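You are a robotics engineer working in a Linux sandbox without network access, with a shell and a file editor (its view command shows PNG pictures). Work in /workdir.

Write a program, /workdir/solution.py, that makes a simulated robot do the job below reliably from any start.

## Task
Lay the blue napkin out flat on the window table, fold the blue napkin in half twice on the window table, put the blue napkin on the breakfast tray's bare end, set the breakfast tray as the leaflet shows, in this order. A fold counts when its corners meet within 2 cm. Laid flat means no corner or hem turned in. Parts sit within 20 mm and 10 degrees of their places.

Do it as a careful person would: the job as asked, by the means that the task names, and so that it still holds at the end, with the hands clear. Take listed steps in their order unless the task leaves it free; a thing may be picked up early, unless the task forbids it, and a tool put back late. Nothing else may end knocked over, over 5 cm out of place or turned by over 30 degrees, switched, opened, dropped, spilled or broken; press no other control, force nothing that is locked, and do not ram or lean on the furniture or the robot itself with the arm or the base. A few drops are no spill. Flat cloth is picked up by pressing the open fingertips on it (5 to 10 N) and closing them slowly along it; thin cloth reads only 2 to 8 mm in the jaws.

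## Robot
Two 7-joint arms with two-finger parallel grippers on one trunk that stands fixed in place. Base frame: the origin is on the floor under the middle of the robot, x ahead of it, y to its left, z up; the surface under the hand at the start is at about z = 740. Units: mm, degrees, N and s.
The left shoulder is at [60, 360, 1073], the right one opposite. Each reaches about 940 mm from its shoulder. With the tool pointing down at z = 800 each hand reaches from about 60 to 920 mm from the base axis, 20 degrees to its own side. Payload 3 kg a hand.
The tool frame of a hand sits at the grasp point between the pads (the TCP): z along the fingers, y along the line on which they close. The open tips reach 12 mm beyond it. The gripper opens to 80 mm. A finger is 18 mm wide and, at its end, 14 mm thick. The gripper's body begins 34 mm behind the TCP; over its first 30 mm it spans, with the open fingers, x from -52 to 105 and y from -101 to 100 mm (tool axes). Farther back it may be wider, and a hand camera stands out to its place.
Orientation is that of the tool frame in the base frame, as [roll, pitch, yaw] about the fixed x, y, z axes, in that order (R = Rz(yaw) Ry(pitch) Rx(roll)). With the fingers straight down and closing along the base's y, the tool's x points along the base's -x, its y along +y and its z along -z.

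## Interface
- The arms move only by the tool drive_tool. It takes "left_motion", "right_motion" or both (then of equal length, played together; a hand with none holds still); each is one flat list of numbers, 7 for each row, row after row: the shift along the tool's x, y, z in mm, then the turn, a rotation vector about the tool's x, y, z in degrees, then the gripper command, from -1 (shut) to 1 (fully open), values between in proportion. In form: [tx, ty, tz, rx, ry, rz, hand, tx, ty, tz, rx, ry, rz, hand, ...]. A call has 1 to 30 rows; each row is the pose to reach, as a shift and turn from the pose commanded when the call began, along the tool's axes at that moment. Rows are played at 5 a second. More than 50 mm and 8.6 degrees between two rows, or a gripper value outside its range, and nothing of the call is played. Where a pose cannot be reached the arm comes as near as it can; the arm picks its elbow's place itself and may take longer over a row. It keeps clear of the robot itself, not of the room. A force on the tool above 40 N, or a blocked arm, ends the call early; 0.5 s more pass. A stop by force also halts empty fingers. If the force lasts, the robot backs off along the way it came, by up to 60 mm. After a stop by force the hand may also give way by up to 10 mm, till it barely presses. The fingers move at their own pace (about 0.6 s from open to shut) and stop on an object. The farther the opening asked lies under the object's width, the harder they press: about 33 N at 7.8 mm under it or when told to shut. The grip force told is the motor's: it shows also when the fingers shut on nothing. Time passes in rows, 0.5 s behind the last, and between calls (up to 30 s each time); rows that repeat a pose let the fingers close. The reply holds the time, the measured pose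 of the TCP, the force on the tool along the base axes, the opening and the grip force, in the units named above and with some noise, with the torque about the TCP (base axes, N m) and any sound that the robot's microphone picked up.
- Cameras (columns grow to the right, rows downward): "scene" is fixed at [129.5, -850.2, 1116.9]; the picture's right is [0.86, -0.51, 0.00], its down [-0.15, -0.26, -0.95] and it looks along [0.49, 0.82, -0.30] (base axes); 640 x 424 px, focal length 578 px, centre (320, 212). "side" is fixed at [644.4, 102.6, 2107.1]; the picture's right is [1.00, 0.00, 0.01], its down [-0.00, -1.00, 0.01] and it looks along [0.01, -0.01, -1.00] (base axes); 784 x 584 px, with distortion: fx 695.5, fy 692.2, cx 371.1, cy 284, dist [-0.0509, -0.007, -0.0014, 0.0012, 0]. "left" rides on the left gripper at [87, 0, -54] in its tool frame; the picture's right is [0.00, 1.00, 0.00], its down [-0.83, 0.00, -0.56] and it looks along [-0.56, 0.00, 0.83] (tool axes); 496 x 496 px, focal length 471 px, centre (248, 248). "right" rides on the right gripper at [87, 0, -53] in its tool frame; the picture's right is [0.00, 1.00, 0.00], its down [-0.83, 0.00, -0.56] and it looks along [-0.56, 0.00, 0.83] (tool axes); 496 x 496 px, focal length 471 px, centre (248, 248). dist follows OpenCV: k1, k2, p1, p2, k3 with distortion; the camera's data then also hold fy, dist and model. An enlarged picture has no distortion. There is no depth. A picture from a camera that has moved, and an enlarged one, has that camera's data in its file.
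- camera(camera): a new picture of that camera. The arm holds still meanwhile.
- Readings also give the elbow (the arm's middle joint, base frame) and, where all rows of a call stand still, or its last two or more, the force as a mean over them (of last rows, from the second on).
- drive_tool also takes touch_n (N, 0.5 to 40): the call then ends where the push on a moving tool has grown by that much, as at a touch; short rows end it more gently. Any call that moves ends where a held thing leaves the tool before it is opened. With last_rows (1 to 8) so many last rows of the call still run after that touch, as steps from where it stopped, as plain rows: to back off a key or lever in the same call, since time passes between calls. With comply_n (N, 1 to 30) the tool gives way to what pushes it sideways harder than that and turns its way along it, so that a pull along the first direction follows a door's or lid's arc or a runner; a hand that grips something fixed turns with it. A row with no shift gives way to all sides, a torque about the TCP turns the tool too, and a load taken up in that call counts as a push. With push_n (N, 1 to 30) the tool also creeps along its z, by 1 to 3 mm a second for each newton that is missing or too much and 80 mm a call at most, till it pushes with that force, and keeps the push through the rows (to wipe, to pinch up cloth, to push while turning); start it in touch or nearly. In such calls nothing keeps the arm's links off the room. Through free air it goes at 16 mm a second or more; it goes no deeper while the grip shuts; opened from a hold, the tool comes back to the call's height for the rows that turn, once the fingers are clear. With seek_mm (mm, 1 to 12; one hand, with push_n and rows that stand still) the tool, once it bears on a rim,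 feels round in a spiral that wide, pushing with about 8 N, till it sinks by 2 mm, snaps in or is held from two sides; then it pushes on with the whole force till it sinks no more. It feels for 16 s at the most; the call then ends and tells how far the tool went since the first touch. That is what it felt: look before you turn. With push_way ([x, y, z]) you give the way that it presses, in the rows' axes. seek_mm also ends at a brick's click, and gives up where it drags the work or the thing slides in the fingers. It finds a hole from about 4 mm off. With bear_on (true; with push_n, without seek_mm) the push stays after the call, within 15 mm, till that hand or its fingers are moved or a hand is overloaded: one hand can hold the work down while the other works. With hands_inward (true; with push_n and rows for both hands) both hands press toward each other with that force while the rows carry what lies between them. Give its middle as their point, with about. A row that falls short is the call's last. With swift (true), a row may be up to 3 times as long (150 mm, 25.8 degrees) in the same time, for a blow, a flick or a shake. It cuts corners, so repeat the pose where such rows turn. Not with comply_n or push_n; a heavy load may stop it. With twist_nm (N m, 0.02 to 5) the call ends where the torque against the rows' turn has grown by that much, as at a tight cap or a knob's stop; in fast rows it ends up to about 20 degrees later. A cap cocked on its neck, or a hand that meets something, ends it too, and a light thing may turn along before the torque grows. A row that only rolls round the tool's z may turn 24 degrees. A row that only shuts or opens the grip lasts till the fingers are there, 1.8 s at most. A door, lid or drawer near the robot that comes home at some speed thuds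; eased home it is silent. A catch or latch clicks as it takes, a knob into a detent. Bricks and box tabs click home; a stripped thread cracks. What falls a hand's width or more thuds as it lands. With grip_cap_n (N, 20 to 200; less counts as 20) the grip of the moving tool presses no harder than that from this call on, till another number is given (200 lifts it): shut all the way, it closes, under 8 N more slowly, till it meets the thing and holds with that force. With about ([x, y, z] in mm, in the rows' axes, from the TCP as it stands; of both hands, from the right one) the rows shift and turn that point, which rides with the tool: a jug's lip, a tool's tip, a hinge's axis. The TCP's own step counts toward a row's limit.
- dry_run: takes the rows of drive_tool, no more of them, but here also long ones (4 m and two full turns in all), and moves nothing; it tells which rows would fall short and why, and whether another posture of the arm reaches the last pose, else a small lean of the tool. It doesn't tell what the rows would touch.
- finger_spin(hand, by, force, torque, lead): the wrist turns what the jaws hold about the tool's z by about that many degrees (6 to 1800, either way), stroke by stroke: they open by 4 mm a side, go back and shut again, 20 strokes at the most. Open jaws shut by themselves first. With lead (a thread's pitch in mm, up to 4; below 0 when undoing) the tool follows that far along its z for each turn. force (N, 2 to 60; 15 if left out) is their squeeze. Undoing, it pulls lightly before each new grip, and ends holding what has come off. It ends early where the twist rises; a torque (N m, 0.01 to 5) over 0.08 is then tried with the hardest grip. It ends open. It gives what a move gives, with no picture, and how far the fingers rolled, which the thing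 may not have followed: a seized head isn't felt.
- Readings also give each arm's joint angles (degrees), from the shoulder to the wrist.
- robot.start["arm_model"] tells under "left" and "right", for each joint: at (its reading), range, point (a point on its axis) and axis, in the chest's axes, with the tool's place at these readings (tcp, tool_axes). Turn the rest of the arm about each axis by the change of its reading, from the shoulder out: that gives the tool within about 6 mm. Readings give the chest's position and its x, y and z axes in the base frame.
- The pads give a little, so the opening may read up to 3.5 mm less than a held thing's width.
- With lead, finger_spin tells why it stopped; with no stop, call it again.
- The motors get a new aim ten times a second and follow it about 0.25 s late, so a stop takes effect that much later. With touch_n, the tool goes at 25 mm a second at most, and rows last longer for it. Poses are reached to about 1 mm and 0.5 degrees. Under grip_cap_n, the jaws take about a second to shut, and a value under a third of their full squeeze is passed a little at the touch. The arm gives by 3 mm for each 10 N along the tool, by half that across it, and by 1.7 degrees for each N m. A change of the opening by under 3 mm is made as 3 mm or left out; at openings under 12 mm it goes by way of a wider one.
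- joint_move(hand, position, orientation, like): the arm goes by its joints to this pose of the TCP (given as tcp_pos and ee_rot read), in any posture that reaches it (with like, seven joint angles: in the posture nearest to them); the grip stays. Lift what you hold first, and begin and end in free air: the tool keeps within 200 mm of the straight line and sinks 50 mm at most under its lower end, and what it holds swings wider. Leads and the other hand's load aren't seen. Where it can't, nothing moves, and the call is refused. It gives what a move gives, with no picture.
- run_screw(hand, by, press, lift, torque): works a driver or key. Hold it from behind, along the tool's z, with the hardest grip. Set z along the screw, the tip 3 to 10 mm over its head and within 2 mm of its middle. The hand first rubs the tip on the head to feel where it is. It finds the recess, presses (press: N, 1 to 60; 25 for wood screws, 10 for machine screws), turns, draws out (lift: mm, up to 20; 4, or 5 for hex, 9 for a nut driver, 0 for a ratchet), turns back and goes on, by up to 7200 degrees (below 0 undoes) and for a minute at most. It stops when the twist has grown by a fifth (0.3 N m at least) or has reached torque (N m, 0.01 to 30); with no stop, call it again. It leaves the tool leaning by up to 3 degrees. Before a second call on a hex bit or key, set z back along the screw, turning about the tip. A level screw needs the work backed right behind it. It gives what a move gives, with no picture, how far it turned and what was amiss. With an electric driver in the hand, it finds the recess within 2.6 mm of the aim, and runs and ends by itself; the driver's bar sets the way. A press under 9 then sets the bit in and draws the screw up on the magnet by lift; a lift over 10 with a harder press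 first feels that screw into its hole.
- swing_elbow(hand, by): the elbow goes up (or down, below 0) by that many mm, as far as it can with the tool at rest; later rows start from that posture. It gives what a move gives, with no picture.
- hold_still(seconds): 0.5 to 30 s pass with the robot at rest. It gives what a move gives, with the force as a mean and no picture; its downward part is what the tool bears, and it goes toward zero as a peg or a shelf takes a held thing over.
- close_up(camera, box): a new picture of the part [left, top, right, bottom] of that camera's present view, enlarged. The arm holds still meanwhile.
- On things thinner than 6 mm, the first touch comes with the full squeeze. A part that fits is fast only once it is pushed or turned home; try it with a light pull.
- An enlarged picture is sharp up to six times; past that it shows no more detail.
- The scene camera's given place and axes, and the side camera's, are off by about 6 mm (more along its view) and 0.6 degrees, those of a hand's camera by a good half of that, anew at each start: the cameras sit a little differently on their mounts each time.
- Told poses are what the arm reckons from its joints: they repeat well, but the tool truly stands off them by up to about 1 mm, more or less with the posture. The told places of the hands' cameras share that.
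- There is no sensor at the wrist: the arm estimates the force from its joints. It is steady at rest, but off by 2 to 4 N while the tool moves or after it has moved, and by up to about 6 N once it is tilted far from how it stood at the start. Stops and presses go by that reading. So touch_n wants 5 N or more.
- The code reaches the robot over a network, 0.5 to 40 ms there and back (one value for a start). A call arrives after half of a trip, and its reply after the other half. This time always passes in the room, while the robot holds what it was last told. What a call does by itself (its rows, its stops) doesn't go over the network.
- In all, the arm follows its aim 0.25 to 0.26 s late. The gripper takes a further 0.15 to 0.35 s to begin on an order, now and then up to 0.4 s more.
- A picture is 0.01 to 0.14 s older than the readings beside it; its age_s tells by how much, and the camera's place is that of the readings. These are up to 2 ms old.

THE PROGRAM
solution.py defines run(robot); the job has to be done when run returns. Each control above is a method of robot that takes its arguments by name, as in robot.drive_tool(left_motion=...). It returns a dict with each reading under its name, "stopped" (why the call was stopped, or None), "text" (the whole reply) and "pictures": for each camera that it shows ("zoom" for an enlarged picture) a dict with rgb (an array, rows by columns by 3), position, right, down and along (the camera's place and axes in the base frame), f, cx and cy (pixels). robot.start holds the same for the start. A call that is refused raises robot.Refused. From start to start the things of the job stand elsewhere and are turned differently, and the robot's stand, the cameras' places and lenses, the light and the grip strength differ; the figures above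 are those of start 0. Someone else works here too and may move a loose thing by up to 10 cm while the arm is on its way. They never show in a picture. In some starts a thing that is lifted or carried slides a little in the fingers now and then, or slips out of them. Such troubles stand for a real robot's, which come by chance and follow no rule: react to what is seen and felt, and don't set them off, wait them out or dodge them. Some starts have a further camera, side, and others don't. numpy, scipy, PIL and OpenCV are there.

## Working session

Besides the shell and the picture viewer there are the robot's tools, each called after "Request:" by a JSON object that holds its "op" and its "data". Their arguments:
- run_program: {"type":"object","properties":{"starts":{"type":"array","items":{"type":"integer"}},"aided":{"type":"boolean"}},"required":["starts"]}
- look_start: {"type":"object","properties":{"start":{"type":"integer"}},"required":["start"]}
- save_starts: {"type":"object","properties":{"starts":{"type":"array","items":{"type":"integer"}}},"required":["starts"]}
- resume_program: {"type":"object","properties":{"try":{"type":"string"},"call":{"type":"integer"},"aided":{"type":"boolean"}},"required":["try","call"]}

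Start 0 reads:
clock: 0.0
left_tcp_pos: [629.1, 242.7, 1094.8]
left_ee_rot: [180.0, 0.0, -180.0]
left_force: [0.0, 0.0, 0.0]
left_torque: [0.0, 0.0, 0.0]
left_width: 79.9
left_grip_force: 0.1
left_joint angles: [8.0, 4.8, 3.7, 109.0, -0.3, 66.2, 11.9]
left_elbow: [166.1, 340.0, 1380.8]
right_tcp_pos: [512.2, -256.5, 1077.4]
right_ee_rot: [-180.0, 0.0, -179.9]
right_force: [0.0, 0.0, 0.0]
right_torque: [0.0, 0.0, 0.0]
right_width: 79.9
right_grip_force: 0.1
right_joint angles: [5.7, -14.7, 6.8, 133.8, 2.0, 60.8, 11.2]
right_elbow: [57.9, -350.0, 1398.9]
chest position: [0.1, 0.2, 1073.1]
chest axes: [[1.0, 0.0, 0.0], [0.0, 1.0, 0.0], [0.0, 0.0, 1.0]]
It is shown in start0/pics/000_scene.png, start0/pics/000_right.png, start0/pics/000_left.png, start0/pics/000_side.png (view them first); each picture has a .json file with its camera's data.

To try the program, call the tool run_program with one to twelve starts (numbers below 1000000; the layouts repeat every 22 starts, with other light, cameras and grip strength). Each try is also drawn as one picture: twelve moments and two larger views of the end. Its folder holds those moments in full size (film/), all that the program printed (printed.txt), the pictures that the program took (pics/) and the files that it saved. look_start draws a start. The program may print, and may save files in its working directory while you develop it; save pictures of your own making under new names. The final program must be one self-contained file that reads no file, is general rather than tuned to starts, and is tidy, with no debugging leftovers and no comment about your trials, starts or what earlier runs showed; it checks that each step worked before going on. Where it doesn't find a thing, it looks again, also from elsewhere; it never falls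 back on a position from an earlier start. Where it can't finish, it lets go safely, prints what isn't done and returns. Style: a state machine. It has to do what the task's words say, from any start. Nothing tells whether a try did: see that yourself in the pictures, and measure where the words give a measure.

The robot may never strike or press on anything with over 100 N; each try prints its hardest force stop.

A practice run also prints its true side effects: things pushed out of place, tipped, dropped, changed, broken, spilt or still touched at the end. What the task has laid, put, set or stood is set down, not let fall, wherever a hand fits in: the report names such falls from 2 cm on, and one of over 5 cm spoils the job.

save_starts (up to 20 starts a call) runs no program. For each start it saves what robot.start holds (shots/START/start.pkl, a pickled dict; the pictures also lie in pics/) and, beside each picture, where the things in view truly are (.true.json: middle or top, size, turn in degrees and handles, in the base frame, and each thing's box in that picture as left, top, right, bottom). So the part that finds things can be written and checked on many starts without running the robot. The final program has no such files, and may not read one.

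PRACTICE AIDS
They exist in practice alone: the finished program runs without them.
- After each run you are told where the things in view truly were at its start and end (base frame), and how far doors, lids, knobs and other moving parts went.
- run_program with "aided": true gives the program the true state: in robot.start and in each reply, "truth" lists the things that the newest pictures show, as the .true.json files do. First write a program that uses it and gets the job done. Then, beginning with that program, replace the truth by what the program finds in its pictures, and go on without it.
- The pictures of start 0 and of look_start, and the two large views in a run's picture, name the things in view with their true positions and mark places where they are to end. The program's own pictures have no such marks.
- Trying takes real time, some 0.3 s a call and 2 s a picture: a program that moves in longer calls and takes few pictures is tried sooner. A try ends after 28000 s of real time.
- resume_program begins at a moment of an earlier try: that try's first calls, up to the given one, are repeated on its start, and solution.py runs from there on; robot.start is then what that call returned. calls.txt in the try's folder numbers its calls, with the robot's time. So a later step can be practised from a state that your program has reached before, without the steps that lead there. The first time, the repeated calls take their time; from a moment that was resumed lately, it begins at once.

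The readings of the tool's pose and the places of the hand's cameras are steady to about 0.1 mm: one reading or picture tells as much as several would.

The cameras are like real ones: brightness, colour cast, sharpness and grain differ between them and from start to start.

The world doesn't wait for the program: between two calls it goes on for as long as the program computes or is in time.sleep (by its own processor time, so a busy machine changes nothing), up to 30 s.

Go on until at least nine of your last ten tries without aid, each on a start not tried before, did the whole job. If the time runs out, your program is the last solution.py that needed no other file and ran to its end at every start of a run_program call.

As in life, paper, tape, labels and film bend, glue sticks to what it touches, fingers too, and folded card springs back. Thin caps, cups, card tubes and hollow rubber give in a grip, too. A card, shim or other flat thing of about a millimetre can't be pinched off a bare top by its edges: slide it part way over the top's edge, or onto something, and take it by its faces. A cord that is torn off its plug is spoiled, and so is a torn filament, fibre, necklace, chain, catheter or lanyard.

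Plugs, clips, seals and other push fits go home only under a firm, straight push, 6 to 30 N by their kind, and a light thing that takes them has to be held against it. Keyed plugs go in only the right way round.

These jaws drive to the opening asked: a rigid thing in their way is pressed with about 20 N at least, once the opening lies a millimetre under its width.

```bash
cd /workdir; ls -laR . | head -50; nproc; free -g; python3 -V; python3 -c "import cv2, scipy, numpy; print(cv2.__version__, scipy.__version__, numpy.__version__)"; pip list 2>/dev/null | head -50
```

```text
.:
total 16
drwxr-xr-x  4 agent agent 4096 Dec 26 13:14 .
drwxr-xr-x 22 root  root  4096 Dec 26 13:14 ..
drwxr-xr-x  2 agent agent 4096 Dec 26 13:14 pics
drwxr-xr-x  3 agent agent 4096 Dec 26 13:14 start0

./pics:
total 8
drwxr-xr-x 2 agent agent 4096 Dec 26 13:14 .
drwxr-xr-x 4 agent agent 4096 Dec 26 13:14 ..

./start0:
total 12
drwxr-xr-x 3 agent agent 4096 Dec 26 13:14 .
drwxr-xr-x 4 agent agent 4096 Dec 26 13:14 ..
drwxr-xr-x 2 agent agent 4096 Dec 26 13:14 pics

./start0/pics:
total 1644
drwxr-xr-x 2 agent agent   4096 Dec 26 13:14 .
drwxr-xr-x 3 agent agent   4096 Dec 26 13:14 ..
-rw-r--r-- 1 agent agent    193 Jan  1  1970 000_left.json
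-rw-r--r-- 1 agent agent 323172 Jan  1  1970 000_left.png
-rw-r--r-- 1 agent agent    190 Jan  1  1970 000_right.json
-rw-r--r-- 1 agent agent 356700 Jan  1  1970 000_right.png
-rw-r--r-- 1 agent agent    196 Jan  1  1970 000_scene.json
-rw-r--r-- 1 agent agent 414535 Jan  1  1970 000_scene.png
-rw-r--r-- 1 agent agent    268 Jan  1  1970 000_side.json
-rw-r--r-- 1 agent agent 553768 Jan  1  1970 000_side.png
2
               total        used        free      shared  buff/cache   available
Mem:               3           0           3           0           0           3
Swap:              0           0           0
Python 3.13.15
4.12.0 1.16.1 2.3.5
```

View /workdir/start0/pics/000_scene.png

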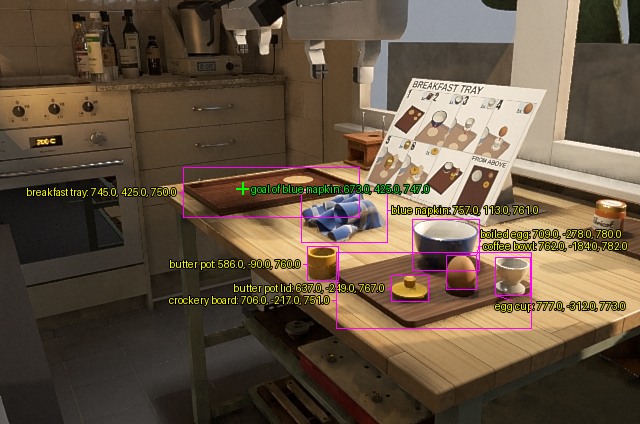

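View /workdir/start0/pics/000_side.png

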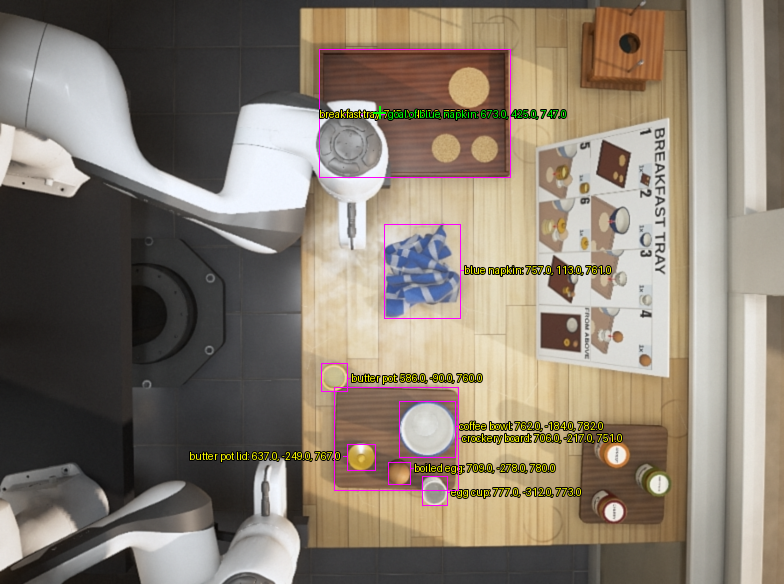

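View /workdir/start0/pics/000_left.png

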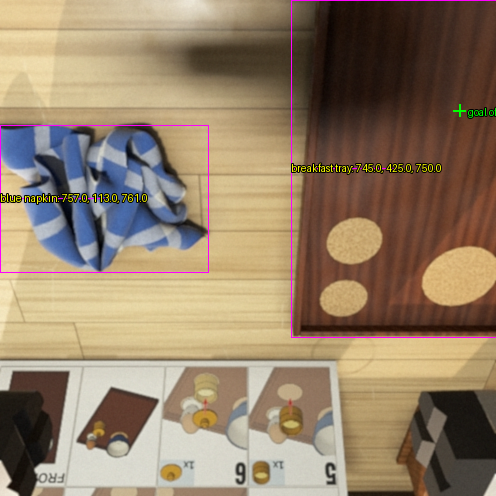

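View /workdir/start0/pics/000_right.png

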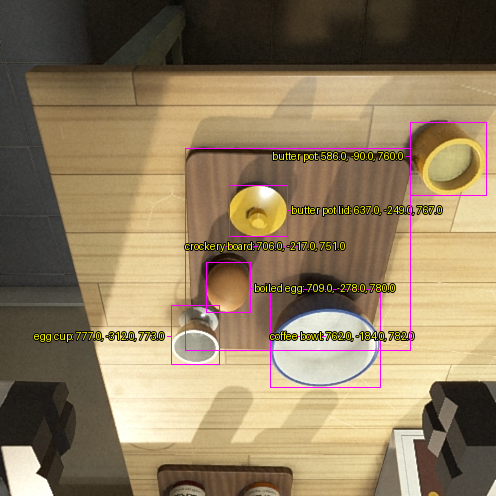

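Request:
{"op": "save_starts", "data": {"starts": [0,1,2,3,4,5,6,7,8,9,10,11,12,13,14,15,16,17,18,19]}}

```text
shots/0: start.pkl, pics/000_scene.true.json, pics/000_right.true.json, pics/000_left.true.json, pics/000_side.true.json
shots/1: start.pkl, pics/000_scene.true.json, pics/000_right.true.json, pics/000_left.true.json, pics/000_side.true.json
shots/2: start.pkl, pics/000_scene.true.json, pics/000_right.true.json, pics/000_left.true.json, pics/000_side.true.json
shots/3: start.pkl, pics/000_scene.true.json, pics/000_right.true.json, pics/000_left.true.json, pics/000_side.true.json
shots/4: start.pkl, pics/000_scene.true.json, pics/000_right.true.json, pics/000_left.true.json, pics/000_side.true.json
shots/5: start.pkl, pics/000_scene.true.json, pics/000_right.true.json, pics/000_left.true.json, pics/000_side.true.json
shots/6: start.pkl, pics/000_scene.true.json, pics/000_right.true.json, pics/000_left.true.json, pics/000_side.true.json
shots/7: start.pkl, pics/000_scene.true.json, pics/000_right.true.json, pics/000_left.true.json, pics/000_side.true.json
shots/8: start.pkl, pics/000_scene.true.json, pics/000_right.true.json, pics/000_left.true.json, pics/000_side.true.json
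shots/9: start.pkl, pics/000_scene.true.json, pics/000_right.true.json, pics/000_left.true.json, pics/000_side.true.json
shots/10: start.pkl, pics/000_scene.true.json, pics/000_right.true.json, pics/000_left.true.json, pics/000_side.true.json
shots/11: start.pkl, pics/000_scene.true.json, pics/000_right.true.json, pics/000_left.true.json, pics/000_side.true.json
shots/12: start.pkl, pics/000_scene.true.json, pics/000_right.true.json, pics/000_left.true.json, pics/000_side.true.json
shots/13: start.pkl, pics/000_scene.true.json, pics/000_right.true.json, pics/000_left.true.json, pics/000_side.true.json
shots/14: start.pkl, pics/000_scene.true.json, pics/000_right.true.json, pics/000_left.true.json, pics/000_side.true.json
shots/15: start.pkl, pics/000_scene.true.json, pics/000_right.true.json, pics/000_left.true.json, pics/000_side.true.json
shots/16: start.pkl, pics/000_scene.true.json, pics/000_right.true.json, pics/000_left.true.json, pics/000_side.true.json
shots/17: start.pkl, pics/000_scene.true.json, pics/000_right.true.json, pics/000_left.true.json, pics/000_side.true.json
shots/18: start.pkl, pics/000_scene.true.json, pics/000_right.true.json, pics/000_left.true.json, pics/000_side.true.json
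shots/19: start.pkl, pics/000_scene.true.json, pics/000_right.true.json, pics/000_left.true.json, pics/000_side.true.json
```

```bash
cd /workdir; cat start0/pics/*.json; ls -R shots | head -40
```

```text
{"position": [542.9, 243.6, 1147.3], "right": [-0.0003, 1.0, 0.0003], "down": [0.8265, 0.0001, 0.5629], "along": [0.5629, 0.0004, -0.8265], "f": 470.6, "cx": 248.0, "cy": 248.0, "age_s": 0.038}{"position": [426.4, -256.9, 1131.2], "right": [-0.001, 1.0, 0.0], "down": [0.8263, 0.0008, 0.5631], "along": [0.5631, 0.0006, -0.8264], "f": 470.6, "cx": 248.0, "cy": 248.0, "age_s": 0.021}{"position": [129.5, -850.2, 1116.9], "right": [0.8582, -0.5133, 0.0], "down": [-0.1543, -0.258, -0.9538], "along": [0.4896, 0.8185, -0.3006], "f": 578.4, "cx": 320.0, "cy": 212.0, "age_s": 0.051}{"position": [644.4, 102.6, 2107.1], "right": [1.0, 0.0, 0.0079], "down": [-0.0001, -1.0, 0.0095], "along": [0.0079, -0.0095, -0.9999], "f": 695.5, "cx": 371.1, "cy": 284.0, "fy": 692.2, "dist": [-0.0509, -0.007, -0.0014, 0.0012, 0], "model": "radial", "age_s": 0.073}shots:
0
1
10
11
12
13
14
15
16
17
18
19
2
3
4
5
6
7
8
9

shots/0:
pics
start.pkl

shots/0/pics:
000_left.json
000_left.png
000_left.true.json
000_right.json
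000_right.png
000_right.true.json
000_scene.json
000_scene.png
000_scene.true.json
000_side.json
000_side.png
000_side.true.json
```

Request:
{"op": "save_starts", "data": {"starts": [20,21,22,23,24,25,26,27,28,29,30,31,32,33,34,35,36,37,38,39]}}

```text
shots/20: start.pkl, pics/000_scene.true.json, pics/000_right.true.json, pics/000_left.true.json, pics/000_side.true.json
shots/21: start.pkl, pics/000_scene.true.json, pics/000_right.true.json, pics/000_left.true.json, pics/000_side.true.json
shots/22: start.pkl, pics/000_scene.true.json, pics/000_right.true.json, pics/000_left.true.json, pics/000_side.true.json
shots/23: start.pkl, pics/000_scene.true.json, pics/000_right.true.json, pics/000_left.true.json, pics/000_side.true.json
shots/24: start.pkl, pics/000_scene.true.json, pics/000_right.true.json, pics/000_left.true.json, pics/000_side.true.json
shots/25: start.pkl, pics/000_scene.true.json, pics/000_right.true.json, pics/000_left.true.json, pics/000_side.true.json
shots/26: start.pkl, pics/000_scene.true.json, pics/000_right.true.json, pics/000_left.true.json, pics/000_side.true.json
shots/27: start.pkl, pics/000_scene.true.json, pics/000_right.true.json, pics/000_left.true.json, pics/000_side.true.json
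shots/28: start.pkl, pics/000_scene.true.json, pics/000_right.true.json, pics/000_left.true.json, pics/000_side.true.json
shots/29: start.pkl, pics/000_scene.true.json, pics/000_right.true.json, pics/000_left.true.json, pics/000_side.true.json
shots/30: start.pkl, pics/000_scene.true.json, pics/000_right.true.json, pics/000_left.true.json, pics/000_side.true.json
shots/31: start.pkl, pics/000_scene.true.json, pics/000_right.true.json, pics/000_left.true.json, pics/000_side.true.json
shots/32: start.pkl, pics/000_scene.true.json, pics/000_right.true.json, pics/000_left.true.json, pics/000_side.true.json
shots/33: start.pkl, pics/000_scene.true.json, pics/000_right.true.json, pics/000_left.true.json, pics/000_side.true.json
shots/34: start.pkl, pics/000_scene.true.json, pics/000_right.true.json, pics/000_left.true.json, pics/000_side.true.json
shots/35: start.pkl, pics/000_scene.true.json, pics/000_right.true.json, pics/000_left.true.json, pics/000_side.true.json
shots/36: start.pkl, pics/000_scene.true.json, pics/000_right.true.json, pics/000_left.true.json, pics/000_side.true.json
shots/37: start.pkl, pics/000_scene.true.json, pics/000_right.true.json, pics/000_left.true.json, pics/000_side.true.json
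shots/38: start.pkl, pics/000_scene.true.json, pics/000_right.true.json, pics/000_left.true.json, pics/000_side.true.json
shots/39: start.pkl, pics/000_scene.true.json, pics/000_right.true.json, pics/000_left.true.json, pics/000_side.true.json
```

```bash
cd /workdir; cat shots/0/pics/000_side.true.json; echo; python3 -c "
import pickle
d=pickle.load(open('shots/0/start.pkl','rb'))
for k,v in d.items():
    if k=='pictures':
        for c,p in v.items(): print(c,{a:(b.shape if a=='rgb' else b) for a,b in p.items()})
    else: print(k,':',v)
"
```

```text
{"time_s": 0.0, "things": [{"name": "blue napkin", "centre": [757.0, 113.0, 761.0], "corners": [[803.0, 209.0, 749.0], [685.0, 157.0, 765.0], [687.0, 24.0, 741.0], [826.0, 53.0, 741.0]], "top_z": 804.0, "own_corners": [[747.0, 140.0, 741.0], [803.0, 209.0, 749.0], [728.0, 68.0, 749.0], [687.0, 24.0, 741.0]], "lies_open": 0.17, "box": [384, 224, 460, 318]}, {"name": "window table", "top": [925.0, 100.0, 740.0], "size": [1070.0, 800.0], "yaw": -90.0}, {"name": "breakfast tray's bare end", "top": [673.0, 425.0, 747.0], "size": [226.0, 206.0], "yaw": -90.0}, {"name": "coffee bowl", "centre": [762.0, -184.0, 782.0], "size": [106.0, 103.0, 61.0], "yaw": -92.0, "tilt": 0, "foot_top_z": [752.0, 813.0], "box": [399, 401, 455, 457]}, {"name": "egg cup", "centre": [777.0, -312.0, 773.0], "size": [48.0, 48.0, 42.0], "yaw": -56.0, "tilt": 0, "foot_top_z": [752.0, 794.0], "box": [422, 476, 447, 505]}, {"name": "butter pot", "centre": [586.0, -90.0, 760.0], "size": [50.0, 50.0, 40.0], "yaw": 93.0, "tilt": 0, "foot_top_z": [740.0, 780.0], "box": [321, 363, 347, 391]}, {"name": "boiled egg", "centre": [709.0, -278.0, 780.0], "size": [42.0, 42.0, 54.0], "yaw": -92.0, "tilt": 0, "foot_top_z": [753.0, 808.0], "box": [388, 462, 410, 484]},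 {"name": "butter pot lid", "centre": [637.0, -249.0, 767.0], "size": [52.0, 52.0, 30.0], "yaw": 59.0, "tilt": 0, "foot_top_z": [752.0, 782.0], "box": [347, 444, 375, 470]}, {"name": "crockery board", "centre": [706.0, -217.0, 751.0], "size": [200.0, 240.0, 23.0], "yaw": -92.0, "tilt": 0, "foot_top_z": [740.0, 763.0], "box": [334, 387, 458, 490]}, {"name": "breakfast tray", "centre": [745.0, 425.0, 750.0], "size": [250.0, 370.0, 20.0], "yaw": -90.0, "tilt": 0, "foot_top_z": [740.0, 760.0], "box": [319, 49, 510, 177]}]}
stopped : None
text : clock: 0.0
left_tcp_pos: [629.1, 242.7, 1094.8]
left_ee_rot: [180.0, 0.0, -180.0]
left_force: [0.0, 0.0, 0.0]
left_torque: [0.0, 0.0, 0.0]
left_width: 79.9
left_grip_force: 0.1
left_joint angles: [8.0, 4.8, 3.7, 109.0, -0.3, 66.2, 11.9]
left_elbow: [166.1, 340.0, 1380.8]
right_tcp_pos: [512.2, -256.5, 1077.4]
right_ee_rot: [-180.0, 0.0, -179.9]
right_force: [0.0, 0.0, 0.0]
right_torque: [0.0, 0.0, 0.0]
right_width: 79.9
right_grip_force: 0.1
right_joint angles: [5.7, -14.7, 6.8, 133.8, 2.0, 60.8, 11.2]
right_elbow: [57.9, -350.0, 1398.9]
chest position: [0.1, 0.2, 1073.1]
chest axes: [[1.0, 0.0, 0.0], [0.0, 1.0, 0.0], [0.0, 0.0, 1.0]]
clock : 0.0
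left_tcp_pos : [629.1, 242.7, 1094.8]
left_ee_rot : [180.0, 0.0, -180.0]
left_force : [0.0, 0.0, 0.0]
left_torque : [0.0, 0.0, 0.0]
left_width : 79.9
left_grip_force : 0.1
left_joint angles : [8.0, 4.8, 3.7, 109.0, -0.3, 66.2, 11.9]
left_elbow : [166.1, 340.0, 1380.8]
right_tcp_pos : [512.2, -256.5, 1077.4]
right_ee_rot : [-180.0, 0.0, -179.9]
right_force : [0.0, 0.0, 0.0]
right_torque : [0.0, 0.0, 0.0]
right_width : 79.9
right_grip_force : 0.1
right_joint angles : [5.7, -14.7, 6.8, 133.8, 2.0, 60.8, 11.2]
right_elbow : [57.9, -350.0, 1398.9]
chest position : [0.1, 0.2, 1073.1]
chest axes : [[1.0, 0.0, 0.0], [0.0, 1.0, 0.0], [0.0, 0.0, 1.0]]
scene {'position': array([ 129.5, -850.2, 1116.9]), 'right': array([ 0.8582, -0.5133,  0.    ]), 'down': array([-0.1543, -0.258 , -0.9538]), 'along': array([ 0.4896,  0.8185, -0.3006]), 'f': 578.4, 'cx': 320.0, 'cy': 212.0, 'age_s': 0.051, 'rgb': (424, 640, 3)}
right {'position': array([ 426.4, -256.9, 1131.2]), 'right': array([-0.001,  1.   ,  0.   ]), 'down': array([8.263e-01, 8.000e-04, 5.631e-01]), 'along': array([ 5.631e-01,  6.000e-04, -8.264e-01]), 'f': 470.6, 'cx': 248.0, 'cy': 248.0, 'age_s': 0.021, 'rgb': (496, 496, 3)}
left {'position': array([ 542.9,  243.6, 1147.3]), 'right': array([-3.e-04,  1.e+00,  3.e-04]), 'down': array([8.265e-01, 1.000e-04, 5.629e-01]), 'along': array([ 5.629e-01,  4.000e-04, -8.265e-01]), 'f': 470.6, 'cx': 248.0, 'cy': 248.0, 'age_s': 0.038, 'rgb': (496, 496, 3)}
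side {'position': array([ 644.4,  102.6, 2107.1]), 'right': array([1.    , 0.    , 0.0079]), 'down': array([-1.0e-04, -1.0e+00,  9.5e-03]), 'along': array([ 0.0079, -0.0095, -0.9999]), 'f': 695.5, 'cx': 371.1, 'cy': 284.0, 'fy': 692.2, 'dist': array([-0.0509, -0.007 , -0.0014,  0.0012,  0.    ]), 'model': 'radial', 'age_s': 0.073, 'rgb': (584, 784, 3)}
arm_model : {'left': {'at': [8.01, 4.76, 3.73, 109.01, -0.35, 66.22, 11.89], 'range': [[-164.0, 164.0], [-99.0, 99.0], [-164.0, 164.0], [6.0, 174.0], [-164.0, 164.0], [-33.0, 179.0], [-209.0, 119.0]], 'point': [[60.0, 360.0, 0.0], [60.0, 360.0, 0.0], [86.0, 356.3, 314.9], [166.5, 339.6, 308.1], [543.0, 261.0, 228.9], [543.0, 261.0, 228.9], [629.2, 242.9, 121.9]], 'axis': [[0.0, 0.0, -1.0], [0.1393, 0.9902, 0.0], [-0.0822, 0.0116, -0.9965], [0.2033, 0.9791, -0.0054], [-0.8957, 0.1882, 0.4029], [0.2057, 0.9786, 0.0001], [-0.0004, -0.0001, 1.0]], 'slides': [False, False, False, False, False, False, False], 'tcp': [629.2, 242.9, 21.9], 'tool_axes': [[-1.0, -0.0003, -0.0004], [-0.0003, 1.0, 0.0001], [0.0004, 0.0001, -1.0]]}, 'right': {'at': [5.67, -14.7, 6.82, 133.78, 1.97, 60.79, 11.22], 'range': [[-164.0, 164.0], [-99.0, 99.0], [-164.0, 164.0], [6.0, 174.0], [-164.0, 164.0], [-33.0, 179.0], [-209.0, 119.0]], 'point': [[60.0, -360.0, 0.0], [60.0, -360.0, 0.0], [-19.8, -367.9, 305.7], [58.1, -350.3, 326.4], [425.7, -274.0, 211.3], [425.7, -274.0, 211.3], [512.1, -256.7, 104.4]], 'axis': [[0.0, 0.0, 1.0], [-0.0987, 0.9951, 0.0], [-0.2525, -0.0251, 0.9673], [-0.2123, 0.9767, -0.0301], [0.8563, 0.1711, -0.4873], [-0.196, 0.9806, -0.0001], [0.0008, 0.0001, -1.0]], 'slides': [False, False, False, False, False, False, False], 'tcp': [512.2, -256.7, 4.4], 'tool_axes': [[-1.0, -0.0015, -0.0008], [-0.0015, 1.0, 0.0001], [0.0008, 0.0001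, -1.0]]}}
```

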